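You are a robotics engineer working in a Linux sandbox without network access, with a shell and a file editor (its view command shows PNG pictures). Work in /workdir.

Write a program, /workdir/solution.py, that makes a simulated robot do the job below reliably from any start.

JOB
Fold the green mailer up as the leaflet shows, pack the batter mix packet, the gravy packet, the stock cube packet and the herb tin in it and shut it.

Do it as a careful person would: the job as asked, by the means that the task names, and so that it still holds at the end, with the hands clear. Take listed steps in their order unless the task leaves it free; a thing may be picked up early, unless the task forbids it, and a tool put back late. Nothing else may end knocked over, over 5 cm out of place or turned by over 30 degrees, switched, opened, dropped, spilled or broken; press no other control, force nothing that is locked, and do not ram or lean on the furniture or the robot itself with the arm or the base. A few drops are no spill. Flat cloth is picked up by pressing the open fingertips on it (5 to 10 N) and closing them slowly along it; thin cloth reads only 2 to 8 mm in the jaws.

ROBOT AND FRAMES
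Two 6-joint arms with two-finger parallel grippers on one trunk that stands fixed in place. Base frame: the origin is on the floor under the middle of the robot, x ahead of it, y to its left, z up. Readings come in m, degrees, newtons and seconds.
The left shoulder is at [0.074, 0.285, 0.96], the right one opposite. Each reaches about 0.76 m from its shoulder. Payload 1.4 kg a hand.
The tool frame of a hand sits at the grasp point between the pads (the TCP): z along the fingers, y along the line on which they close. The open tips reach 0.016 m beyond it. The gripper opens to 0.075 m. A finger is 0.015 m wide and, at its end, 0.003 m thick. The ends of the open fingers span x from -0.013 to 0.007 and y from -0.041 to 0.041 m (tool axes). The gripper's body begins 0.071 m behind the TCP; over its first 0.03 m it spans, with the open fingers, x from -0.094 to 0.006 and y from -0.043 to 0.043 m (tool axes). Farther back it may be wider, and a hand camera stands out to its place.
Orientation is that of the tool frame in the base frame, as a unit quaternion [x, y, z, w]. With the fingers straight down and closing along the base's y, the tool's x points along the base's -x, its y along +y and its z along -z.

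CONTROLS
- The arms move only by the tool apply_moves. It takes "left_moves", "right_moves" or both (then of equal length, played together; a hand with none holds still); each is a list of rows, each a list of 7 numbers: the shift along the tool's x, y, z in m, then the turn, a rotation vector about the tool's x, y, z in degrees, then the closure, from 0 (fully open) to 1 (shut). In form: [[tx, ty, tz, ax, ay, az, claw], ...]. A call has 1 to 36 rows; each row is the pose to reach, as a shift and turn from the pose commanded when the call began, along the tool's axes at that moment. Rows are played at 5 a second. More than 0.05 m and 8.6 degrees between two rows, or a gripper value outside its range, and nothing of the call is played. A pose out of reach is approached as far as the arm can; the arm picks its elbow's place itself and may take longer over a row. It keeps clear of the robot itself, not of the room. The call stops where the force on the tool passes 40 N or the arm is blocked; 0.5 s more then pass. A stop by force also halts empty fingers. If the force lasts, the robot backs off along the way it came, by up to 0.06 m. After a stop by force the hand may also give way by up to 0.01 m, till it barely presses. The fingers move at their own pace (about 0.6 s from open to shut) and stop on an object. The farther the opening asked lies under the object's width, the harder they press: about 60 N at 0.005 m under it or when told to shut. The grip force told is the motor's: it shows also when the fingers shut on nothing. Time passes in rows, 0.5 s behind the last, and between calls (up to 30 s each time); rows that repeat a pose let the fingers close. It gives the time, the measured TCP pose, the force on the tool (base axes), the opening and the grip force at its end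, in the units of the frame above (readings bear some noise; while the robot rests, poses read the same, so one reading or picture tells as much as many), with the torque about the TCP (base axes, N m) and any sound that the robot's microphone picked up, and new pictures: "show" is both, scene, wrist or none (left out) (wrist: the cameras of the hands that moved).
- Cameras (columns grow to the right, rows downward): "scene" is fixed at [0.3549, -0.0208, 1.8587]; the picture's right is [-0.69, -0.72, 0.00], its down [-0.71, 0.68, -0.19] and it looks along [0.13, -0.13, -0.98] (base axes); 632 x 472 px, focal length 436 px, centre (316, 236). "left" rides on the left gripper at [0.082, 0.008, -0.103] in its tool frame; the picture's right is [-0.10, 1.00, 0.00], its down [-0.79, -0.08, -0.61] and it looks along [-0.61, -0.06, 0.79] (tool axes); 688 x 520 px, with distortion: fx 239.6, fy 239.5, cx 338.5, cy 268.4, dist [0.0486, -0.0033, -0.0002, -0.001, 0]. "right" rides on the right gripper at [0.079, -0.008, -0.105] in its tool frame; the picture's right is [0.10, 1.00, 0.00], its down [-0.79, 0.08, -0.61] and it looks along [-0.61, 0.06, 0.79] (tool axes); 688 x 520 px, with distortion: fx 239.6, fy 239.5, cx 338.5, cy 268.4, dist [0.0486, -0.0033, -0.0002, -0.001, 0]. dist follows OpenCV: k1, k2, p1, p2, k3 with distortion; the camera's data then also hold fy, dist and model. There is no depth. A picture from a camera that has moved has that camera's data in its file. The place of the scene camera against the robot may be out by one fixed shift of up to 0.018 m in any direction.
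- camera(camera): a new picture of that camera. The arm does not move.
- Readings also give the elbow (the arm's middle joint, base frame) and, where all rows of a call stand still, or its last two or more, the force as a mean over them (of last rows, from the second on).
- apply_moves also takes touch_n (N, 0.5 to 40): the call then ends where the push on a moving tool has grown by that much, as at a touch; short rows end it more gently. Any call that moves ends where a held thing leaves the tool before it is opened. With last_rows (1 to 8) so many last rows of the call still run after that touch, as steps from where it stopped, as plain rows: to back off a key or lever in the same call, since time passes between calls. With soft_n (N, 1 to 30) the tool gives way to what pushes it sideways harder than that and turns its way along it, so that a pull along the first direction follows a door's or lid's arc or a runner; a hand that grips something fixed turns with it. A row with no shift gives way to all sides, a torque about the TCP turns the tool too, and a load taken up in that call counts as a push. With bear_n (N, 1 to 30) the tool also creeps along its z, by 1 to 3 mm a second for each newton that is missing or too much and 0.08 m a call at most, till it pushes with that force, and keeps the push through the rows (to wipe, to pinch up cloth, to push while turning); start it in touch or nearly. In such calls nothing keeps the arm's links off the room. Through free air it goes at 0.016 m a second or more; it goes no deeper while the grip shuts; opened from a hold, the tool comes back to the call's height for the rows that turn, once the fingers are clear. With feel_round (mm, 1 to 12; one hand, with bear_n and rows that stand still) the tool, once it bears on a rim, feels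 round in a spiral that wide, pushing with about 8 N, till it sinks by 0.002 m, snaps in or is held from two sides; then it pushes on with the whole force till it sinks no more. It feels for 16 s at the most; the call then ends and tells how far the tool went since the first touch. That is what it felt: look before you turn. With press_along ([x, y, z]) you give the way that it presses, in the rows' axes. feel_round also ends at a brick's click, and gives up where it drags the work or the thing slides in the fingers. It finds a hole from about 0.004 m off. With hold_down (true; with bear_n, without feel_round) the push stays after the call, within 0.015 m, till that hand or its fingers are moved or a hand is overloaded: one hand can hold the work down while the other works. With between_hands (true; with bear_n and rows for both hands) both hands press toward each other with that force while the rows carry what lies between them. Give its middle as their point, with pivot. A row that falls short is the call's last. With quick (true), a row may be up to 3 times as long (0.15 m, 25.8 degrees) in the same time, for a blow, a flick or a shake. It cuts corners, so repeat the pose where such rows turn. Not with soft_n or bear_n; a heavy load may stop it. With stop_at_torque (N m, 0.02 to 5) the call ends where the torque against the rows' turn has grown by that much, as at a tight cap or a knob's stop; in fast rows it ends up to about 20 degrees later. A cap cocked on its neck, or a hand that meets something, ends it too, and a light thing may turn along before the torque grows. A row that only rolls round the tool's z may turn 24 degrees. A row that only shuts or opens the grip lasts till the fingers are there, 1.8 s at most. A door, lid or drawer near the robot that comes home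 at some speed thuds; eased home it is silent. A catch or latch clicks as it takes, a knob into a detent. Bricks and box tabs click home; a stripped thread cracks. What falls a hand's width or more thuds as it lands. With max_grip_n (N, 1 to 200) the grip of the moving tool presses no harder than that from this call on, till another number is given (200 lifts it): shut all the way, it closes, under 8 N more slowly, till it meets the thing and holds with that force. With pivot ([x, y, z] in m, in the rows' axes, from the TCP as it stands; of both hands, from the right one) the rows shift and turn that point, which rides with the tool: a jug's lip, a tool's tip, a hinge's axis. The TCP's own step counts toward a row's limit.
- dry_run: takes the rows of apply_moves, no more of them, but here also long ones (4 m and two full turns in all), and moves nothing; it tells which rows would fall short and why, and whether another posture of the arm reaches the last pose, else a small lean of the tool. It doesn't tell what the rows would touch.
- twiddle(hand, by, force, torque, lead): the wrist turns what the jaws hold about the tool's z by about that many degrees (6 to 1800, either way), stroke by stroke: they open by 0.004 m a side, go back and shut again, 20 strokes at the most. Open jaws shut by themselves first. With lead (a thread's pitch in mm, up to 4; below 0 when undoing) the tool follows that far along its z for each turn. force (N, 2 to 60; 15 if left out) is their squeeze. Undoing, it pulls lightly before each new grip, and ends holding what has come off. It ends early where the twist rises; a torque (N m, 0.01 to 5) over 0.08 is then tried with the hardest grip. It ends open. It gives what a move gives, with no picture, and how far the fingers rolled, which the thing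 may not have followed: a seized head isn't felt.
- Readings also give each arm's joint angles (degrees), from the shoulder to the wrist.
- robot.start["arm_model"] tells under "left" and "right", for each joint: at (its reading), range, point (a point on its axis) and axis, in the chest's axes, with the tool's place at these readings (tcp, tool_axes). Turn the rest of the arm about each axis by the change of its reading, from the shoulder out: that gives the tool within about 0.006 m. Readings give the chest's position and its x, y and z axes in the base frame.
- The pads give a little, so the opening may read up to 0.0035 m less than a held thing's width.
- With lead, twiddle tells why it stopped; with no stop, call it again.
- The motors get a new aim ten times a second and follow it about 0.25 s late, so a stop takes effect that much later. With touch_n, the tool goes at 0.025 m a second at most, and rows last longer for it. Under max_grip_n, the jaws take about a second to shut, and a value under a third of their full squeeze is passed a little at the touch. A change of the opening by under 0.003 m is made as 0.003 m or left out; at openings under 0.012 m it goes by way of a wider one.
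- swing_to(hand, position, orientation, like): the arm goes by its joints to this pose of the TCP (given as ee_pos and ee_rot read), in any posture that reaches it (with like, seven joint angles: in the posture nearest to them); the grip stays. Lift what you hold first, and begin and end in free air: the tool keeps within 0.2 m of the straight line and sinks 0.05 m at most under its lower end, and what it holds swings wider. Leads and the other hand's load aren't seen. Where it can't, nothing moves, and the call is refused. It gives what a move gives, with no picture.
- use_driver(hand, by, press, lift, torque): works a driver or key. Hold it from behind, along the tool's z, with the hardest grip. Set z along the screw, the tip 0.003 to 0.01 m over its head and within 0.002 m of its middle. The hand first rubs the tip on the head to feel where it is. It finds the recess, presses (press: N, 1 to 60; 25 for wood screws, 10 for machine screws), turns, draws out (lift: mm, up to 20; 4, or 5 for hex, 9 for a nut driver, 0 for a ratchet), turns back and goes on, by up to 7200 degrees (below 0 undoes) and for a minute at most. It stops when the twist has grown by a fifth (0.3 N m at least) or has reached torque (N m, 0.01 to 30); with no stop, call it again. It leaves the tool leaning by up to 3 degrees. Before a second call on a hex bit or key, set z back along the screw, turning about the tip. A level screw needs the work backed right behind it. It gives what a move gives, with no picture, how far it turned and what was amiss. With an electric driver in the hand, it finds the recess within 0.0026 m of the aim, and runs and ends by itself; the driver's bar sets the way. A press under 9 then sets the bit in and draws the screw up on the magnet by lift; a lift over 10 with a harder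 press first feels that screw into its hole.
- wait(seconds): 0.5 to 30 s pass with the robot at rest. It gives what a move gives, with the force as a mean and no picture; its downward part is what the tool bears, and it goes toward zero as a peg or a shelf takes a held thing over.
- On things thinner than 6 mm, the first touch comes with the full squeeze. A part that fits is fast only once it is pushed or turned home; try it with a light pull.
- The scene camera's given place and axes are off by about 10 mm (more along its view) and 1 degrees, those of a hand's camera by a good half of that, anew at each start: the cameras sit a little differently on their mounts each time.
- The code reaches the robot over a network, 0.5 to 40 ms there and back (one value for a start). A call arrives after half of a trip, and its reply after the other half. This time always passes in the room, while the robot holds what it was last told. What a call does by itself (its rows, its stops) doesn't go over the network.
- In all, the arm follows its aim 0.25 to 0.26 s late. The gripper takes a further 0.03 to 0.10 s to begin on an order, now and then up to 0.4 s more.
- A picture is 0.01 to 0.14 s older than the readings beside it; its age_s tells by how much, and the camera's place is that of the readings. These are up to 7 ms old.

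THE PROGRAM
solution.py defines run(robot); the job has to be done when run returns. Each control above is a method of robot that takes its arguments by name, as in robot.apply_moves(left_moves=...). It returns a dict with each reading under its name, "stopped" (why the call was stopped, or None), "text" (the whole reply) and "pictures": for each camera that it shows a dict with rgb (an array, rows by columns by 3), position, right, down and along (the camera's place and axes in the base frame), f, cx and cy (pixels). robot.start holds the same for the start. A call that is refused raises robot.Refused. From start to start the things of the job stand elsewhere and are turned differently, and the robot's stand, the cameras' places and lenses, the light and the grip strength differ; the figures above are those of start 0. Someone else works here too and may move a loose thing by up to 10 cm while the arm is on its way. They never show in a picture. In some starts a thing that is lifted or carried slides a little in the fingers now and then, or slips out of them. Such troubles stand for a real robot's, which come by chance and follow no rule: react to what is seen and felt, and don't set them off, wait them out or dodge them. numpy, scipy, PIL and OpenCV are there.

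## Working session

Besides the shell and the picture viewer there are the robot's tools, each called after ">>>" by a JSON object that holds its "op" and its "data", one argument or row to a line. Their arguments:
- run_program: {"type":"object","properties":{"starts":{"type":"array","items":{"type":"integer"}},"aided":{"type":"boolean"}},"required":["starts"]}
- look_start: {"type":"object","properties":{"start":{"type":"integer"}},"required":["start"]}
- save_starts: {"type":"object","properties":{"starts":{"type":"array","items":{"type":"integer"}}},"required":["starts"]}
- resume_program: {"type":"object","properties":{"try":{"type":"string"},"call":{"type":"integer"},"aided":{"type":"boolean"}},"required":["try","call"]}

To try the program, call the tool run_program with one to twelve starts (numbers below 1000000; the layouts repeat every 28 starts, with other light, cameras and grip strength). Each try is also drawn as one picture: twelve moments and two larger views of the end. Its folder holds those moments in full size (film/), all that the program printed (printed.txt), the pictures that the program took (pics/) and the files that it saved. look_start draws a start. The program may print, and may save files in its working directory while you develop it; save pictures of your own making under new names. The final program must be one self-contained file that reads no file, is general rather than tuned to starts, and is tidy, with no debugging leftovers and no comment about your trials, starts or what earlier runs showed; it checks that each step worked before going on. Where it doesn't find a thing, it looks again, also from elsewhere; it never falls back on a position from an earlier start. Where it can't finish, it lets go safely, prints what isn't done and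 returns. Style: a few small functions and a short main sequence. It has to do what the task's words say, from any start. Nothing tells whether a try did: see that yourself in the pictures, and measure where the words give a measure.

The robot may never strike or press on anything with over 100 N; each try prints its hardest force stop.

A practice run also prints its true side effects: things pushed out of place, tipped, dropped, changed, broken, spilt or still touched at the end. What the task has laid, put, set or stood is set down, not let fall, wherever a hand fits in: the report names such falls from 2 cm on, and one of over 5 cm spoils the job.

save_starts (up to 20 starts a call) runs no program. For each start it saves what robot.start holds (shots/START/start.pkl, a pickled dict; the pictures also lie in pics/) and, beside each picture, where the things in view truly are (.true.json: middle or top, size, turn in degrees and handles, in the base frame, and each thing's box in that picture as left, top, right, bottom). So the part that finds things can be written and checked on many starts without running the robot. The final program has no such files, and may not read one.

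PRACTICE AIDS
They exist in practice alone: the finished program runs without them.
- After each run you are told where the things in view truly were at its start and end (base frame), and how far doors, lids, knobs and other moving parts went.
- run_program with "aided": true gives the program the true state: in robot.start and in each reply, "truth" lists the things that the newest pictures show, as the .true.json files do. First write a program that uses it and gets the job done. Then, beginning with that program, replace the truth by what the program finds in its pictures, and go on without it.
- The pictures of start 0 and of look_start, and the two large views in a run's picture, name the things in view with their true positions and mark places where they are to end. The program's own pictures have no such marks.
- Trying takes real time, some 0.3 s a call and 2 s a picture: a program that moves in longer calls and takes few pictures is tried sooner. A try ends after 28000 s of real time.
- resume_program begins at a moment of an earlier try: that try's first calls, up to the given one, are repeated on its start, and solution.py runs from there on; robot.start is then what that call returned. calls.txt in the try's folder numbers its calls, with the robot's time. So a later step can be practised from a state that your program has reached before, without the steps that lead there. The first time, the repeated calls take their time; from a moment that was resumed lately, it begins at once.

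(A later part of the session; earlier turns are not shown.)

```bash
cd /workdir; cat src/b_model.py src/c_track.py
```

```text
# ---------------------------------------------------------------- the mailer's build

CARD = 3.0
Panel = namedtuple('Panel', 'parent hinge outward outline')


def make_panels():
    """The flat blank, with each panel after the one that it hangs on."""
    def whole(half):
        return half + [(-x, y) for x, y in half[::-1]]

    ear = [(105, 69), (162, 69), (166, 73), (166, 113.5), (141, 126), (105, 128.5)]
    wing = [(96.5, 133), (112, 139), (125, 149), (140, 167), (152.3, 188), (152.3, 234), (96.5, 254)]
    panels = {
        'floor': Panel(None, (0, 0), 0, whole([(108, -66.5), (108, 66.5)])),
        'front': Panel('floor', (0, -66.5), -90,
                       whole([(0, -120.5), (7.4, -123.6), (10.5, -131), (105, -131), (105, -66.5)])),
        'back': Panel('floor', (0, 66.5), 90, whole([(105, 66.5), (105, 131)])),
        'lid': Panel('back', (0, 131), 90, whole([(96.5, 131), (96.5, 260.7)])),
        'tuck': Panel('lid', (0, 260.7), 90, whole([(92, 260.7), (92, 299), (89, 309), (82, 316), (72, 319)])),
    }
    for hand, s in SIDE.items():
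        for name, parent, hinge, outline in (
                ('front ear', 'front', 105, [(x, -y) for x, y in ear[::-1]]),
                ('back ear', 'back', 105, ear),
                ('wing', 'lid', 96.5, wing),
                ('outer', 'floor', 108, [(108, -67.3), (173.3, -67.3), (173.3, 67.3), (108, 67.3)]),
                ('top', hand + ' outer', 173.3, [(173.3, -63), (180, -63), (180, 63), (173.3, 63)]),
                ('inner', hand + ' top', 180, [(180, -63), (243, -60), (243, 60), (180, 63)])):
            panels[f'{hand} {name}'] = Panel(parent, (s * hinge, 0), 90 - 90 * s,
                                             [(s * x, y) for x, y in outline[::s]])
    return panels


PANELS = make_panels()
CREASES = list(PANELS)[1:]
PANEL_BOXES = np.array([[(*bound(panel.outline, axis=0), 0) for panel in PANELS.values()] for bound in (np.min, np.max)])
MAP_ORIGIN, MAP_SCALE = vec(260, 140), 2


def side_folded(hand, outer, top, inner):
    return {hand + ' outer': outer, hand + ' top': top, hand + ' inner': inner}


def hangs_on(name, crease):
    return name is not None and (name == crease or hangs_on(PANELS[name].parent, crease))


def make_panel_map():
    """The flat blank as a picture of panel numbers, with -1 where there is no card."""
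    picture = np.full((470 * MAP_SCALE, 520 * MAP_SCALE), -1, np.int16)
    for number, panel in enumerate(PANELS.values()):
        cv2.fillPoly(picture, [np.int32(np.round((panel.outline + MAP_ORIGIN) * MAP_SCALE))], number)
    return picture


PANEL_MAP = make_panel_map()
MOVED_BY = np.array([[hangs_on(name, crease) for crease in CREASES] for name in PANELS])


def panel_at(flat):
    """The numbers of the panels at points of the flat blank."""
    cell = np.clip((flat[..., :2] + MAP_ORIGIN) * MAP_SCALE + 0.5, 0, vec(*PANEL_MAP.shape[::-1]) - 1).astype(int)
    return PANEL_MAP[cell[..., 1], cell[..., 0]]


Rim = namedtuple('Rim', 'panel flat outward cut')


def make_rim(spacing=6):
    """Points along the panels' outlines; `cut` marks those on an open cut edge."""
    rows = []
    for number, panel in enumerate(PANELS.values()):
        corners = np.c_[panel.outline, np.zeros(len(panel.outline))]
        for a, b in zip(corners, np.roll(corners, -1, axis=0)):
            count = int(np.linalg.norm(b - a) / spacing)
            rows += [(number, a + (b - a) * (k + 0.5) / count, np.cross(unit(b - a), UP)) for k in range(count)]
    panel, flat, outward = map(np.array, zip(*rows))
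    tab = (abs(flat[:, 0]) > 242) & (abs(abs(flat[:, 1]) - 35) < 14)
    return Rim(*(part[~tab] for part in (panel, flat, outward, panel_at(flat + outward) < 0)))


RIM = make_rim()


class Shape:
    """The mailer with its creases at given angles: for each panel, flat points map to rot @ point + shift."""

    def __init__(self, angles, origin=vec(0, 0, 0), yaw=0.0):
        placed = {'floor': (rz(yaw), origin + UP * CARD / 2)}
        self.hinges = []
        for name in CREASES:
            panel = PANELS[name]
            rot, shift = placed[panel.parent]
            hinge, axis = vec(*panel.hinge, 0), heading(panel.outward - 90)
            folded = rot @ turn(axis * angles.get(name, 0))
            placed[name] = (folded, shift + (rot - folded) @ hinge)
            self.hinges.append((rot @ hinge + shift, rot @ axis))
        self.placed = placed
        self.rots, self.shifts = map(np.array, zip(*placed.values()))

    def point(self, name, x, y, inward=0.0):
        """A point of the flat blank, `inward` off the middle of the card toward its inner face."""
        rot, shift = self.placed[name]
        return rot @ vec(x, y, inward) + shift

    def inward(self, name):
        return self.placed[name][0][:, 2]

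    def outlines(self):
        return [np.array([self.point(name, *corner) for corner in panel.outline]) for name, panel in PANELS.items()]

    def distance(self, points):
        flat = (points - self.shifts[:, None]) @ self.rots
        return box_distance(flat, *PANEL_BOXES[:, :, None]).min(axis=0)

    def first_hit(self, eye, targets):
        """Where the rays from the eye meet card, as a share of the way to their targets."""
        start = np.einsum('pij,pi->pj', self.rots, eye - self.shifts)[:, None]
        rays = (targets - eye) @ self.rots
        share = -start[..., 2] / (rays[..., 2] + 1e-9)
        on_card = panel_at(start + share[..., None] * rays) == np.arange(len(PANELS))[:, None]
        return np.where(on_card & (share > 0), share, np.inf).min(axis=0)


# ---------------------------------------------------------------- pictures

Lens = namedtuple('Lens', 'eye axes')
Edges = namedtuple('Edges', 'panel points across open')


def greenness(rgb):
    """Above 0.06 on the mailer's faces; below it on wood, on grey things and on the card's cut edges."""
    red, green, blue = cv2.split(cv2.GaussianBlur(rgb.astype(np.float32), (0, 0), 0.7))
    return (green - np.maximum(red, 0.88 * blue)) / (green + red + 20)


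def twists(points, axes):
    """The motions (shift of the base frame's origin, turn) made by a degree about each axis."""
    return np.radians(np.c_[np.cross(points, axes), axes])


def pose_twists(place, axes):
    return np.r_[np.c_[axes.T, np.zeros((3, 3))], twists(np.tile(place, (3, 1)), axes.T)]


def read_pose(reply, hand):
    return vec(*reply[hand + '_ee_pos']) * 1000, Rotation.from_quat(reply[hand + '_ee_rot']).as_matrix()


def read_joints(reply, hand):
    return joints_for(hand, *read_pose(reply, hand))


class View:
    """A picture with the readings that go with it."""

    def __init__(self, camera, picture, reply):
        self.camera, self.rgb = camera, picture['rgb']
        self.green = greenness(self.rgb)
        self.focal = vec(picture['f'], picture.get('fy', picture['f']))
        self.centre = vec(picture['cx'], picture['cy'])
        self.distortion = vec(*picture.get('dist', np.zeros(5)))
        axes = Rotation.from_matrix(vec(picture['right'], picture['down'], picture['along']).T).as_matrix()
        self.given = Lens(vec(*picture['position']) * 1000, axes)
        self.joints = {hand: read_joints(reply, hand) for hand in SIDE}
        self.gaps = {hand: reply[hand + '_finger_gap'] * 1000 for hand in SIDE}

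    def pixels(self, lens, points):
        local = (points - lens.eye) @ lens.axes
        flat = local[..., :2] / np.maximum(local[..., 2:], 1)
        k1, k2, p1, p2, _ = self.distortion
        square = np.minimum(np.sum(flat ** 2, axis=-1, keepdims=True), 6)
        bent = flat * (1 + k1 * square + k2 * square ** 2 + 2 * np.clip(flat, -3, 3) @ [[p2], [p1]]) + square * [p2, p1]
        return bent * self.focal + self.centre

    def shows(self, lens, balls, points):
        """Which of the points lie in the picture, and not behind an arm."""
        pixels, sight = self.pixels(lens, points), unit(points - lens.eye)
        middles, radii = balls
        along = np.clip(sight @ (middles - lens.eye).T, 0, np.linalg.norm(points - lens.eye, axis=1)[:, None])
        clear = np.linalg.norm(lens.eye + along[..., None] * sight[:, None] - middles, axis=2) > radii
        inside = (pixels > 4) & (pixels < vec(*self.green.shape[::-1]) - 4)
        return inside.all(axis=1) & clear.all(axis=1) & (sight @ lens.axes[:, 2] > 0.3)

    def green_at(self, pixels):
        return map_coordinates(self.green, [pixels[..., 1], pixels[..., 0]], order=1, mode='nearest')

    def green_within(self, lens, outlines):
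        """For each of several sets of outlines, by how much the green within them outweighs the wood."""
        evidence = cv2.resize(np.float32(self.green > 0.07) - (self.green < -0.04), None, None, 0.25, 0.25, cv2.INTER_AREA)
        scores = []
        for polygons in zip(*(np.int32(np.clip(self.pixels(lens, outline), -9999, 9999) / 4) for outline in outlines)):
            covered = np.zeros_like(evidence)
            for polygon in polygons:
                cv2.fillConvexPoly(covered, polygon, 1)
            scores.append(np.vdot(covered, evidence))
        return vec(*scores) / np.sqrt(np.sum(evidence > 0) + 1)

    def edges(self, lens, shape, balls, chosen=slice(None)):
        """The points of the rim at which green should end in this picture.

        `across` is a step of about a pixel off the card; `open` marks those with no card behind.
        """
        panel, flat, outward, cut = (part[chosen] for part in RIM)
        rots = shape.rots[panel]
        points = np.einsum('nij,nj->ni', rots, flat) + shape.shifts[panel]
        outward, normal = np.einsum('nij,nj->ni', rots, outward), rots[:, :, 2]
        normal = normal * np.sign(np.sum(normal * (lens.eye - points), axis=1, keepdims=True))
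        points = points + normal * CARD / 2
        reach = np.linalg.norm(points - lens.eye, axis=1)
        sight = (points - lens.eye) / reach[:, None]
        across = unit(np.cross(sight, np.cross(normal, outward)))
        across *= np.sign(np.sum(across * outward, axis=1, keepdims=True))
        pixel = reach / self.focal[0]
        cut_width = -CARD * np.sum(across * normal, axis=1) / pixel
        across *= pixel[:, None]
        is_open = np.isinf(shape.first_hit(lens.eye, points + across * (3 + 4 / pixel[:, None])))
        seen = self.shows(lens, balls, points) & (is_open | (cut & (cut_width > 1.2)))
        seen &= (1 - shape.first_hit(lens.eye, points)) * reach < 1
        seen &= np.isfinite(shape.first_hit(lens.eye, points - across * (2 + 1 / pixel[:, None])))
        points = points + ~cut[:, None] * outward * CARD / 2
        return Edges(panel[seen], points[seen], across[seen], is_open[seen])

    def edge_strength(self, lens, edges, radius):
        """Steps across each edge, and how plainly green ends at each of them."""
        start = self.pixels(lens, edges.points)
        step = self.pixels(lens, edges.points + edges.across) - start
        steps = np.arange(-radius - 6, radius + 6.01, 0.5)
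        line = start[:, None] + steps[:, None] * step[:, None]
        aside = step[:, None, ::-1] * [1.5, -1.5]
        green = sum(self.green_at(line + k * aside) for k in (-1, 0, 1)) / 3
        at = np.arange(12, len(steps) - 12)
        plain = (green[:, at - 5] > 0.06) & (np.minimum(green[:, at + 2], green[:, at + 4]) < 0.07)
        plain &= ~edges.open[:, None] | (green[:, at + 11] < 0.06)
        return steps[at], np.where(plain, np.maximum(green[:, at - 2] - green[:, at + 2], 0), 0)


# ---------------------------------------------------------------- fitting the model to pictures

ARM_DOUBTS = {
    'offset': vec(1.2, 3, 3, 3.5, 1.5, 1.5),            # of each joint's reading
    'sag': vec(1e-3, 0.12, 0.12, 0.5, 0.5, 0.5),        # degrees for each N m of the arm's weight
    'local': vec(0.15, 0.2, 0.2, 0.3, 0.3, 0.3),        # what holds only near the posture last seen
    'mount': vec(2.5, 2.5, 2.5, 0.5, 0.5, 0.5),         # of the hand's camera, in the tool's axes
}
LOCAL_RANGE = 60.0
GOOD_FIT = 0.55


def likely_folds(crease):
    if 'outer' not in crease:
        return [{crease: angle} for angle in range(-50, 120, 4)]
    curls = [(outer, *curl) for outer in range(0, 70, 4) for curl in ((0, 0), (55, 3), (55, 50))] + [(90, 80, 99)]
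    return [side_folded(crease.split()[0], *angles) for angles in curls]


class Tracker:
    """A Kalman filter over the mailer's place and creases and the errors of the cameras and arms."""

    def __init__(self):
        doubts = {'place': vec(30, 30, 10), 'scene': vec(14, 14, 20, 1, 1, 1)}
        doubts.update({name: vec(0.3) for name in CREASES})
        doubts.update({f'{hand} {name}': doubt for hand in SIDE for name, doubt in ARM_DOUBTS.items()})
        ends = np.cumsum([len(doubt) for doubt in doubts.values()])
        self.part = {name: slice(end - len(doubt), end) for (name, doubt), end in zip(doubts.items(), ends)}
        self.state = np.zeros(ends[-1])
        self.cover = np.diag(np.concatenate(list(doubts.values())) ** 2)
        self.seen_at = {hand: np.zeros(6) for hand in SIDE}

    def __getitem__(self, name):
        return self.state[self.part[name]]

    def assume(self, name, value, doubt):
        part = self.part[name]
        self.state[part] = value
        self.cover[part, :] = self.cover[:, part] = 0
        self.loosen(name, doubt)

    def loosen(self, name, doubt):
        part = self.part[name]
        self.cover[part, part] += np.diag(np.atleast_1d(doubt) ** 2)

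    def doubt(self, name):
        return np.sqrt(np.diag(self.cover)[self.part[name]])

    def angles(self):
        return {name: self[name][0] for name in CREASES}

    def frame(self):
        x, y, yaw = self['place']
        return vec(x, y, TABLE), yaw

    def shape(self, changes=()):
        return Shape({**self.angles(), **dict(changes)}, *self.frame())

    def nearness(self, hand, joints):
        return np.exp(-np.linalg.norm(joints - self.seen_at[hand]) / LOCAL_RANGE)

    def joint_errors(self, hand, joints):
        return (self[hand + ' offset'] + self[hand + ' sag'] * weight_torques(hand, joints)
                + self[hand + ' local'] * self.nearness(hand, joints))

    def lens(self, view):
        """The camera's true pose, and how it moves with each number of the state."""
        motions = np.zeros((len(self.state), 6))
        hand = view.camera
        if hand == 'scene':
            error = self['scene']
            lens = Lens(view.given.eye + view.given.axes @ error[:3], view.given.axes @ turn(error[3:]))
            motions[self.part['scene']] = pose_twists(*lens)
            return lens, motions
        joints, error = view.joints[hand], self[hand + ' mount']
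        read, true = posture(hand, joints), posture(hand, joints + self.joint_errors(hand, joints))
        lens = Lens(true.tcp + true.rot @ (read.rot.T @ (view.given.eye - read.tcp) + error[:3]),
                    true.rot @ turn(error[3:]) @ read.rot.T @ view.given.axes)
        by_joint = twists(true.points, true.axes)
        motions[self.part[hand + ' offset']] = motions[self.part[hand + ' local']] = by_joint
        motions[self.part[hand + ' sag']] = by_joint * weight_torques(hand, joints)[:, None]
        motions[self.part[hand + ' mount']] = pose_twists(lens.eye, true.rot)
        return lens, motions

    def balls(self, view):
        """What the arms hide from this camera."""
        middles, radii = [], []
        for hand, joints in view.joints.items():
            balls = arm_balls(hand, joints + self.joint_errors(hand, joints), view.gaps[hand])
            keep = slice(-3 if hand == view.camera else None)
            middles.append(balls[0][keep])
            radii.append(balls[1][keep] + (1 if hand == view.camera else 6))
        return np.concatenate(middles), np.concatenate(radii)

    def take_in(self, view):
        """Forget as much of an arm's local error as it has moved since its last picture."""
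        hand = view.camera
        if hand in SIDE:
            kept = 0.9 * self.nearness(hand, view.joints[hand])
            part = self.part[hand + ' local']
            self.state[part] *= kept
            self.cover[part, :] *= kept
            self.cover[:, part] *= kept
            self.loosen(hand + ' local', ARM_DOUBTS['local'] * np.sqrt(1 - kept ** 2))
            self.seen_at[hand] = view.joints[hand]

    def measure(self, view, shape, widest):
        """For each edge that was found: how far off it is, how that changes with the state, and its noise."""
        lens, camera_motions = self.lens(view)
        edges = view.edges(lens, shape, self.balls(view))
        pixel = np.linalg.norm(edges.across, axis=1)
        pull = edges.across / pixel[:, None] ** 2
        wrench = np.c_[pull, np.cross(edges.points, pull)]
        slopes = -wrench @ camera_motions.T
        slopes[:, self.part['place']] = wrench @ pose_twists(self.frame()[0], np.eye(3))[[0, 1, 5]].T
        creases = slice(self.part[CREASES[0]].start, self.part[CREASES[-1]].stop)
        slopes[:, creases] = wrench @ twists(*map(np.array, zip(*shape.hinges))).T * MOVED_BY[edges.panel]
        noise = np.hypot(0.4, 0.7 / pixel)
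        radius = np.minimum(3 * np.sqrt(np.sum(slopes @ self.cover * slopes, axis=1)), widest) + 2.5 * noise
        steps, strength = view.edge_strength(lens, edges, int(radius.max(initial=1)) + 2)
        nearby = np.clip(1 - (steps / radius[:, None]) ** 2, 0, 1)
        best = np.argmax((np.minimum(strength, 0.06) + 0.1 * strength) * nearby, axis=1)
        peak = strength ** 2 * (abs(steps - steps[best, None]) <= 2)
        found = (strength * (nearby > 0)).max(axis=1, initial=0) > 0.035
        off = peak @ steps / (peak.sum(axis=1) + 1e-12)
        return off[found], slopes[found], noise[found], len(found)

    def refine(self, views):
        """Fit the state to the views. Gives how many edges then agree, and how many should."""
        prior, information = self.state.copy(), np.linalg.inv(self.cover)
        for widest in (45, 45, 32, 22, 14, 9, 5, 3, 1.5, 1):
            shape = self.shape()
            *parts, expected = zip(*(self.measure(view, shape, widest) for view in views))
            off, slopes, noise = map(np.concatenate, parts)
            change = np.zeros(len(prior))
            for spread in (widest, widest / 3, widest / 6):
                rest = off - slopes @ change
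                scale = np.hypot(noise, spread / 2)
                weights = 1 / (8 * scale ** 2 * (1 + (rest / (1.5 * scale)) ** 2))
                total = information + slopes.T * weights @ slopes
                change = np.linalg.solve(total, slopes.T * weights @ off + information @ (prior - self.state))
            self.state = self.state + change
        self.cover = np.linalg.inv(total)
        return int(np.sum(abs(off - slopes @ change) < 2 * noise + 0.5)), sum(expected)

    def agreement(self, views, crease, folds):
        """How well the pictures bear out each way to fold what hangs on a crease, by edges that nothing else explains."""
        chosen = MOVED_BY[RIM.panel, CREASES.index(crease)]
        shapes = [*map(self.shape, folds)]
        scores = np.zeros(len(folds))
        for view in views:
            lens, balls = self.lens(view)[0], self.balls(view)
            others = np.concatenate([view.edges(lens, shape, balls, ~chosen).points for shape in shapes[::len(shapes) // 3]])
            for k, shape in enumerate(shapes):
                edges = view.edges(lens, shape, balls, chosen)
                steps, strength = view.edge_strength(lens, edges, 7)
                slack = 1.2 + 2.5 / np.linalg.norm(edges.across, axis=1, keepdims=True)
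                hits = np.minimum(strength / 0.05, 1) * np.clip(1.5 - abs(steps) / slack, 0, 1)
                its_own = np.all(cdist(view.pixels(lens, edges.points), view.pixels(lens, others)) > 1.5 * slack, axis=1)
                scores[k] += np.sum(hits.max(axis=1, initial=0)[its_own] - 0.4)
        return scores

    def locate(self, views, reach, turned_by):
        """Try the mailer all round its last place, and take the pose that covers the most green and the least wood."""
        outlines = Shape(self.angles()).outlines()
        for steps in (np.linspace(-1, 1, 15), np.linspace(-0.15, 0.15, 11)):
            origin, yaw = self.frame()
            spots, yaws = origin + reach * vec(*((x, y, 0) for x in steps for y in steps)), yaw + turned_by * steps
            scores = [sum(view.green_within(self.lens(view)[0], [spots[:, None] + outline @ rz(-yaw) for outline in outlines])
                          for view in views) for yaw in yaws]
            row, column = divmod(np.argmax(scores), len(spots))
            self.assume('place', [*spots[column, :2], yaws[row]], vec(20, 20, 5))

    def settle(self, views, unsure):
        """Refine, and do so again where another angle of an unsure crease suits the pictures better."""
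        state, cover = self.state.copy(), self.cover.copy()
        agreeing, expected = self.refine(views)
        for crease in unsure:
            folds = [{}, *likely_folds(crease)]
            scores = self.agreement(views, crease, folds)
            best = folds[np.argmax(scores)]
            if scores.max() > scores[0] + 3 and any(abs(angle - self[name]) > 5 for name, angle in best.items()):
                for name, angle in best.items():
                    state[self.part[name]] = angle
                self.state, self.cover = state.copy(), cover.copy()
                agreeing, expected = self.refine(views)
        return (agreeing + 10) / (expected + 10)

    def update(self, views, unsure, touched):
        """Take in new pictures. Tells whether the model fits them."""
        self.loosen('place', vec(12, 12, 5) if touched else vec(0.5, 0.5, 0.2))
        for crease in CREASES:
            self.loosen(crease, 8 if crease in unsure else 3 if touched and abs(self[crease][0]) > 5 else 0.5)
        for view in views:
            self.take_in(view)
        before = self.state.copy(), self.cover.copy()
        fits = [(self.settle(views, unsure), self.state, self.cover)]
        if fits[0][0] < GOOD_FIT:
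            self.state, self.cover = before
            if views[0].camera != 'scene':
                return False
            self.locate(views, 170, 60)
            fits.append((self.settle(views, unsure), self.state, self.cover))
        share, self.state, self.cover = max(fits, key=lambda fit: fit[0])
        return share > GOOD_FIT / 2
```

```bash
cd /workdir; cat src/d_rig.py
```

```text
# ---------------------------------------------------------------- moving the arms

Aim = namedtuple('Aim', 'place rot gap force', defaults=[None] * 4)
NO_FORCE = vec(0, 0, 0)


def between(a, b, share):
    return Aim(a.place + share * (b.place - a.place), blend(a.rot, b.rot, share),
               a.gap + share * (b.gap - a.gap), a.force + share * (b.force - a.force))


def shifted(aim, shift):
    return aim._replace(place=aim.place + shift)


def rows_needed(a, b, step, turn_step, force_step):
    return int(1 + 0.999 * max(np.linalg.norm(b.place - a.place) / step,
                               np.linalg.norm(turn_between(a.rot, b.rot)) / turn_step,
                               np.linalg.norm(b.force - a.force) / force_step))


def in_rows(starts, paths, *limits):
    """Cut the arms' paths into equally many rows. What an aim leaves out stays as it was."""
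    rows = [starts]
    for k in range(max(map(len, paths.values()))):
        last = rows[-1]
        aims = {arm: Aim(*(old if new is None else np.array(new, float)
                           for old, new in zip(last[arm], path[min(k, len(path) - 1)])))
                for arm, path in paths.items()}
        count = max(rows_needed(last[arm], aims[arm], *limits) for arm in aims)
        rows += [{arm: between(last[arm], aims[arm], (n + 1) / count) for arm in aims} for n in range(count)]
    return rows[1:]


class Arm:
    """Leads a point of the tool through aims in the mailer's frame. An aim's force is what the point should exert."""

    def __init__(self, rig, hand):
        self.rig, self.hand, self.side = rig, hand, SIDE[hand]
        self.point, self.gap = FINGERTIP, min(self.opening(), FULL_GAP)
        self.start_afresh()

    def start_afresh(self):
        self.joints = self.reading()
        self.told = Aim(*read_pose(self.rig.reply, self.hand), self.gap, NO_FORCE)
        self.force, self.trend, self.trim, self.anchor = NO_FORCE, np.zeros(6), np.zeros(6), None

    @property
    def other(self):
        return self.rig.arms[OTHER[self.hand]]

    def mirrored(self, x, y, z):
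        """A place on this arm's side of the mailer."""
        return vec(self.side * x, y, z)

    def reading(self):
        return read_joints(self.rig.reply, self.hand)

    def opening(self):
        return self.rig.reply[self.hand + '_finger_gap'] * 1000

    def is_pressing(self):
        return self.force.any()

    def errors(self, joints):
        return self.rig.tracker.joint_errors(self.hand, joints)

    def aim_at(self, joints):
        pose, axes = posture(self.hand, joints + self.errors(joints)), self.rig.axes()
        return Aim(self.rig.from_base(pose.tcp + pose.rot @ self.point), axes.T @ pose.rot, self.gap, self.force @ axes)

    def aim(self):
        return self.aim_at(self.joints)

    def felt_place(self):
        return self.aim_at(self.reading()).place

    def from_shoulder(self, place):
        """How far off a place is, and in which direction."""
        away = place - self.rig.from_base(vec(60, -300 * self.side, 0))
        return np.hypot(*away[:2]), atan(away[1], away[0])

    def plain_joints(self, aim):
        return joints_for(self.hand, self.rig.to_base(aim.place - aim.rot @ self.point), self.rig.axes() @ aim.rot)

    def joints_at(self, aim):
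        return nearest_joints(self.hand, self.rig.to_base(aim.place), self.rig.axes() @ aim.rot, self.point, self.errors)

    def lead_with(self, across=0.0):
        """Lead the middle between the fingertips from now on, or a point that far toward one of them."""
        self.point = FINGERTIP + vec(0, across, 0)

    def levers(self):
        pose = posture(self.hand, self.joints)
        return np.cross(pose.axes, pose.tcp + pose.rot @ self.point - pose.points)

    def order(self, aim):
        """The pose to ask for, so that the soft, sticky joints bring the point to the aim."""
        joints = self.joints_at(aim)
        self.trend = np.clip(self.trend + np.clip((joints - self.joints) / 0.3, -1, 1), -1, 1)
        self.joints, self.gap, self.force = joints, aim.gap, self.rig.axes() @ aim.force
        return self.exerting(self.force)

    def exerting(self, force):
        friction = vec(0.35, 0.5 + 0.09 * abs(weight_torques(self.hand, self.joints)[1]), 0.6, 0.7, 0.65, 0.6)
        asked = self.joints + friction * self.trend + self.levers() @ force / JOINT_STIFFNESS + self.trim
        return Aim(*posture(self.hand, np.clip(asked, JOINT_LOW, JOINT_HIGH))[:2], self.gap, NO_FORCE)

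    def hold_fast(self):
        """Keep the mailer here, against the other hand's pushes, till this hand is moved."""
        self.anchor = read_pose(self.rig.reply, self.hand)[0]

    def resist_drift(self):
        drift = (read_pose(self.rig.reply, self.hand)[0] - self.anchor) * LEVEL
        self.force = np.clip(self.force - 0.2 * (drift - np.clip(drift, -1, 1)), vec(-8, -8, -30), 8)

    def catch_up(self, most):
        """Ask for more where a joint trails, up to what makes a force of `most`."""
        limit = most * np.linalg.norm(self.levers(), axis=1) / JOINT_STIFFNESS + 0.7
        self.trim = np.clip(self.trim + 0.7 * (self.joints - self.reading()), -limit, limit)

    def row(self, order):
        shift = (order.place - self.told.place) @ self.told.rot / 1000
        return np.r_[shift, turn_between(self.told.rot, order.rot), np.clip(1 - order.gap / FULL_GAP, 0, 1)].tolist()

    def move(self, *aims, **options):
        self.rig.move({self: aims}, **options)

    def grip(self, gap, force=None, rows=6):
        """Move the fingers alone."""
        self.gap = gap
        self.rig.play([{self: self.told._replace(gap=gap)}] * rows, force)

    def stay(self):
        """Tell the arm to stay where it is, so that it is known again what it was last told."""
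        read = [self.rig.reply[self.hand + name] for name in ('_ee_pos', '_ee_rot', '_joint angles')]
        self.rig.robot.swing_to(hand=self.hand, position=read[0], orientation=read[1], like=read[2])

    def crowding(self, aims, with_others=True):
        """A measure of how near the arm comes to its limits, the table and the trunk, the mailer and the other arm."""
        shape, total = self.rig.tracker.shape(), 0
        others, other_radii = arm_balls(self.other.hand, self.other.joints, self.other.gap)
        for aim in aims:
            joints = self.plain_joints(aim)
            middles, radii = arm_balls(self.hand, joints, aim.gap)
            distances = [middles[:, 2] - TABLE - 25, box_distance(middles, *TRUNK)]
            if with_others:
                distances += [shape.distance(middles), np.min(cdist(middles, others) - other_radii, axis=1)]
            room = np.min(distances - radii, axis=1)
            total += np.sum(np.maximum(25 - room, 0) ** 2) + np.clip(5 - joint_room(joints), 0, 20) ** 2
        return total

    def route(self, places, goal):
        """Aims through the places, the tool turning on the way as its joints would."""
        way = np.cumsum([0, *np.linalg.norm(np.diff(places, axis=0), axis=1) + 1])
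        change = self.joints_at(goal) - self.joints
        shares = np.union1d(np.linspace(0, 1, int(2 + max(way[-1] / 35, abs(change).max() / 12))), way / way[-1])
        return [Aim(vec(*(np.interp(share * way[-1], way, column) for column in np.transpose(places))),
                    self.aim_at(self.joints + share * change).rot, goal.gap if share > 0.3 else self.gap, NO_FORCE)
                for share in shares[1:]]

    def travel(self, goal):
        """Go through free air by the roomiest of a few ways."""
        start, end = self.aim().place, goal.place
        aside = self.mirrored(max(230, *self.side * vec(start[0], end[0])), -30, max(140, (start[2] + end[2]) / 2))
        ways = [[], [aside], [start + 60 * UP, aside], [aside, end + 60 * UP]]
        for height in max(start[2], end[2]) + vec(0, 40, 90):
            ways.append([vec(*start[:2], height), vec(*end[:2], height)])
        routes = [self.route([start, *way, end], goal) for way in ways]
        touched = self.rig.touched
        self.move(*min(routes, key=lambda aims: self.crowding(aims) + 10 * len(aims)), step=40, turn_step=7.5, hold=2)
        self.rig.touched = touched

    def approach(self, goal):
        """Go near the work, and take a closer look from there."""
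        self.travel(goal)
        self.rig.glance(self.hand)

    def withdraw(self, gap=None, shift=75 * UP):
        """Ease off, let go, and draw back."""
        self.move(Aim(force=NO_FORCE), force_step=6, hold=2)
        if gap:
            self.grip(gap, rows=3)
        self.move(shifted(self.aim(), shift), hold=0)

    def stand_back(self):
        self.lead_with()
        self.travel(WATCHING[self.hand])


WATCHING = {'left': Aim(vec(-170, -10, 170), lean(150, 10, 35), 0),
            'right': Aim(vec(200, -40, 150), lean(160, 170, 30), 0)}


class Rig:
    """The robot, and what it knows of the mailer."""

    def __init__(self, robot):
        self.robot, self.reply = robot, robot.start
        self.tracker, self.touched, self.unsure = Tracker(), False, []
        self.spot, self.listening_to, self.clicks, self.taken = None, None, Counter(), set()
        self.arms = {hand: Arm(self, hand) for hand in SIDE}
        self.left, self.right = self.arms.values()

    def axes(self):
        return rz(self.tracker.frame()[1])

    def to_base(self, place):
        return self.tracker.frame()[0] + place @ self.axes().T

    def from_base(self, place):
        return (place - self.tracker.frame()[0]) @ self.axes()

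    def local(self, aim):
        """An aim in the base frame, with its height taken from the table, as one in the mailer's frame."""
        return aim._replace(place=self.from_base(aim.place + TABLE * UP), rot=self.axes().T @ aim.rot)

    def angle(self, crease):
        return self.tracker[crease][0]

    def shape(self, changes=()):
        """The mailer in its own frame, with some of its creases at other angles."""
        return Shape({**self.tracker.angles(), **dict(changes)})

    def view(self, camera):
        return View(camera, self.robot.camera(camera=camera)['pictures'][camera], self.reply)

    def lens(self, view):
        eye, axes = self.tracker.lens(view)[0]
        return Lens(self.from_base(eye), self.axes().T @ axes)

    def expect(self, crease, angle):
        """Take a crease to be at this angle, till the next full look has tried the others too."""
        self.tracker.assume(crease, angle, 8)
        self.unsure.append(crease)

    def glance(self, hand):
        if not self.tracker.update([self.view(hand)], [], self.touched):
            self.touched = True
            self.look()
        self.touched = False

    def look(self):
        """Fit the model to new pictures from the scene camera and from each hand that isn't pressing."""
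        views = [self.view('scene')] + [self.view(hand) for hand, arm in self.arms.items() if not arm.is_pressing()]
        if not self.tracker.update(views, self.unsure, self.touched):
            raise Stopped("the pictures don't show the mailer as expected")
        self.touched, self.unsure = False, []
        return views

    def wait(self, seconds):
        self.note(self.robot.wait(seconds=seconds))

    def note(self, reply):
        self.reply = reply
        self.clicks[self.listening_to] += reply.get('heard', '').count('click')

    def send(self, orders, grip):
        """Send rows of orders. Gives those that were left undone, and why."""
        paths = {arm: [row[arm] for row in orders] for arm in orders[0]}
        orders = in_rows({arm: arm.told for arm in paths}, paths, 48, 8.4, 1)
        while orders:
            moves = {arm.hand + '_moves': [arm.row(row[arm]) for row in orders[:36]] for arm in paths}
            self.note(self.robot.apply_moves(**moves, **{'max_grip_n': grip} if grip else {}))
            trouble = self.reply['stopped'] or ''.join(re.findall('out of reach.*', self.reply['text']))
            if trouble:
                rows = [*map(int, re.findall(r'row (\d+)', trouble)), len(orders)]
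                return orders[min(rows) - 1:], trouble
            for arm in paths:
                arm.told = orders[:36][-1][arm]
            orders = orders[36:]
        return [], None

    def play(self, orders, grip=None):
        """Play rows of orders, going on after a passing hitch: card that gives in the jaws reads as a lost grip."""
        for _ in range(4):
            wanted = {arm: arm.told for arm in self.arms.values()}
            orders, trouble = self.send(orders, grip)
            if not trouble:
                return
            if self.reply['stopped']:
                orders = [{**wanted, **row} for row in orders]
            else:
                for arm in orders[0]:
                    arm.stay()
            for arm, order in orders[0].items():
                arm.told = Aim(*read_pose(self.reply, arm.hand), order.gap, NO_FORCE)
            if 'left the tool' not in trouble and 'out of reach' not in trouble:
                break
        for arm in orders[0]:
            arm.start_afresh()
        raise Stopped(trouble)

    def move(self, paths, step=25, turn_step=5, force_step=2, hold=1, track=0, most=4, keep=False, grip=None):
        """Lead the arms along their paths. With `track`, make up for their lag after every so many rows."""
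        rows = in_rows({arm: arm.aim() for arm in paths}, paths, step, turn_step, force_step)
        rows += rows[-1:] * hold
        self.touched = True
        for arm in paths:
            arm.trim, arm.anchor = arm.trim * bool(track or keep), None
        holders = [arm for arm in self.arms.values() if arm.anchor is not None and not grip]
        for first in range(0, len(rows), track or len(rows)):
            self.play([{**{arm: arm.order(aim) for arm, aim in row.items()},
                        **{arm: arm.exerting(arm.force - arm.other.force * LEVEL) for arm in holders}}
                       for row in rows[first:][:track or None]], grip)
            for arm in paths if track else ():
                arm.catch_up(most)
            for arm in holders:
                arm.resist_drift()
```

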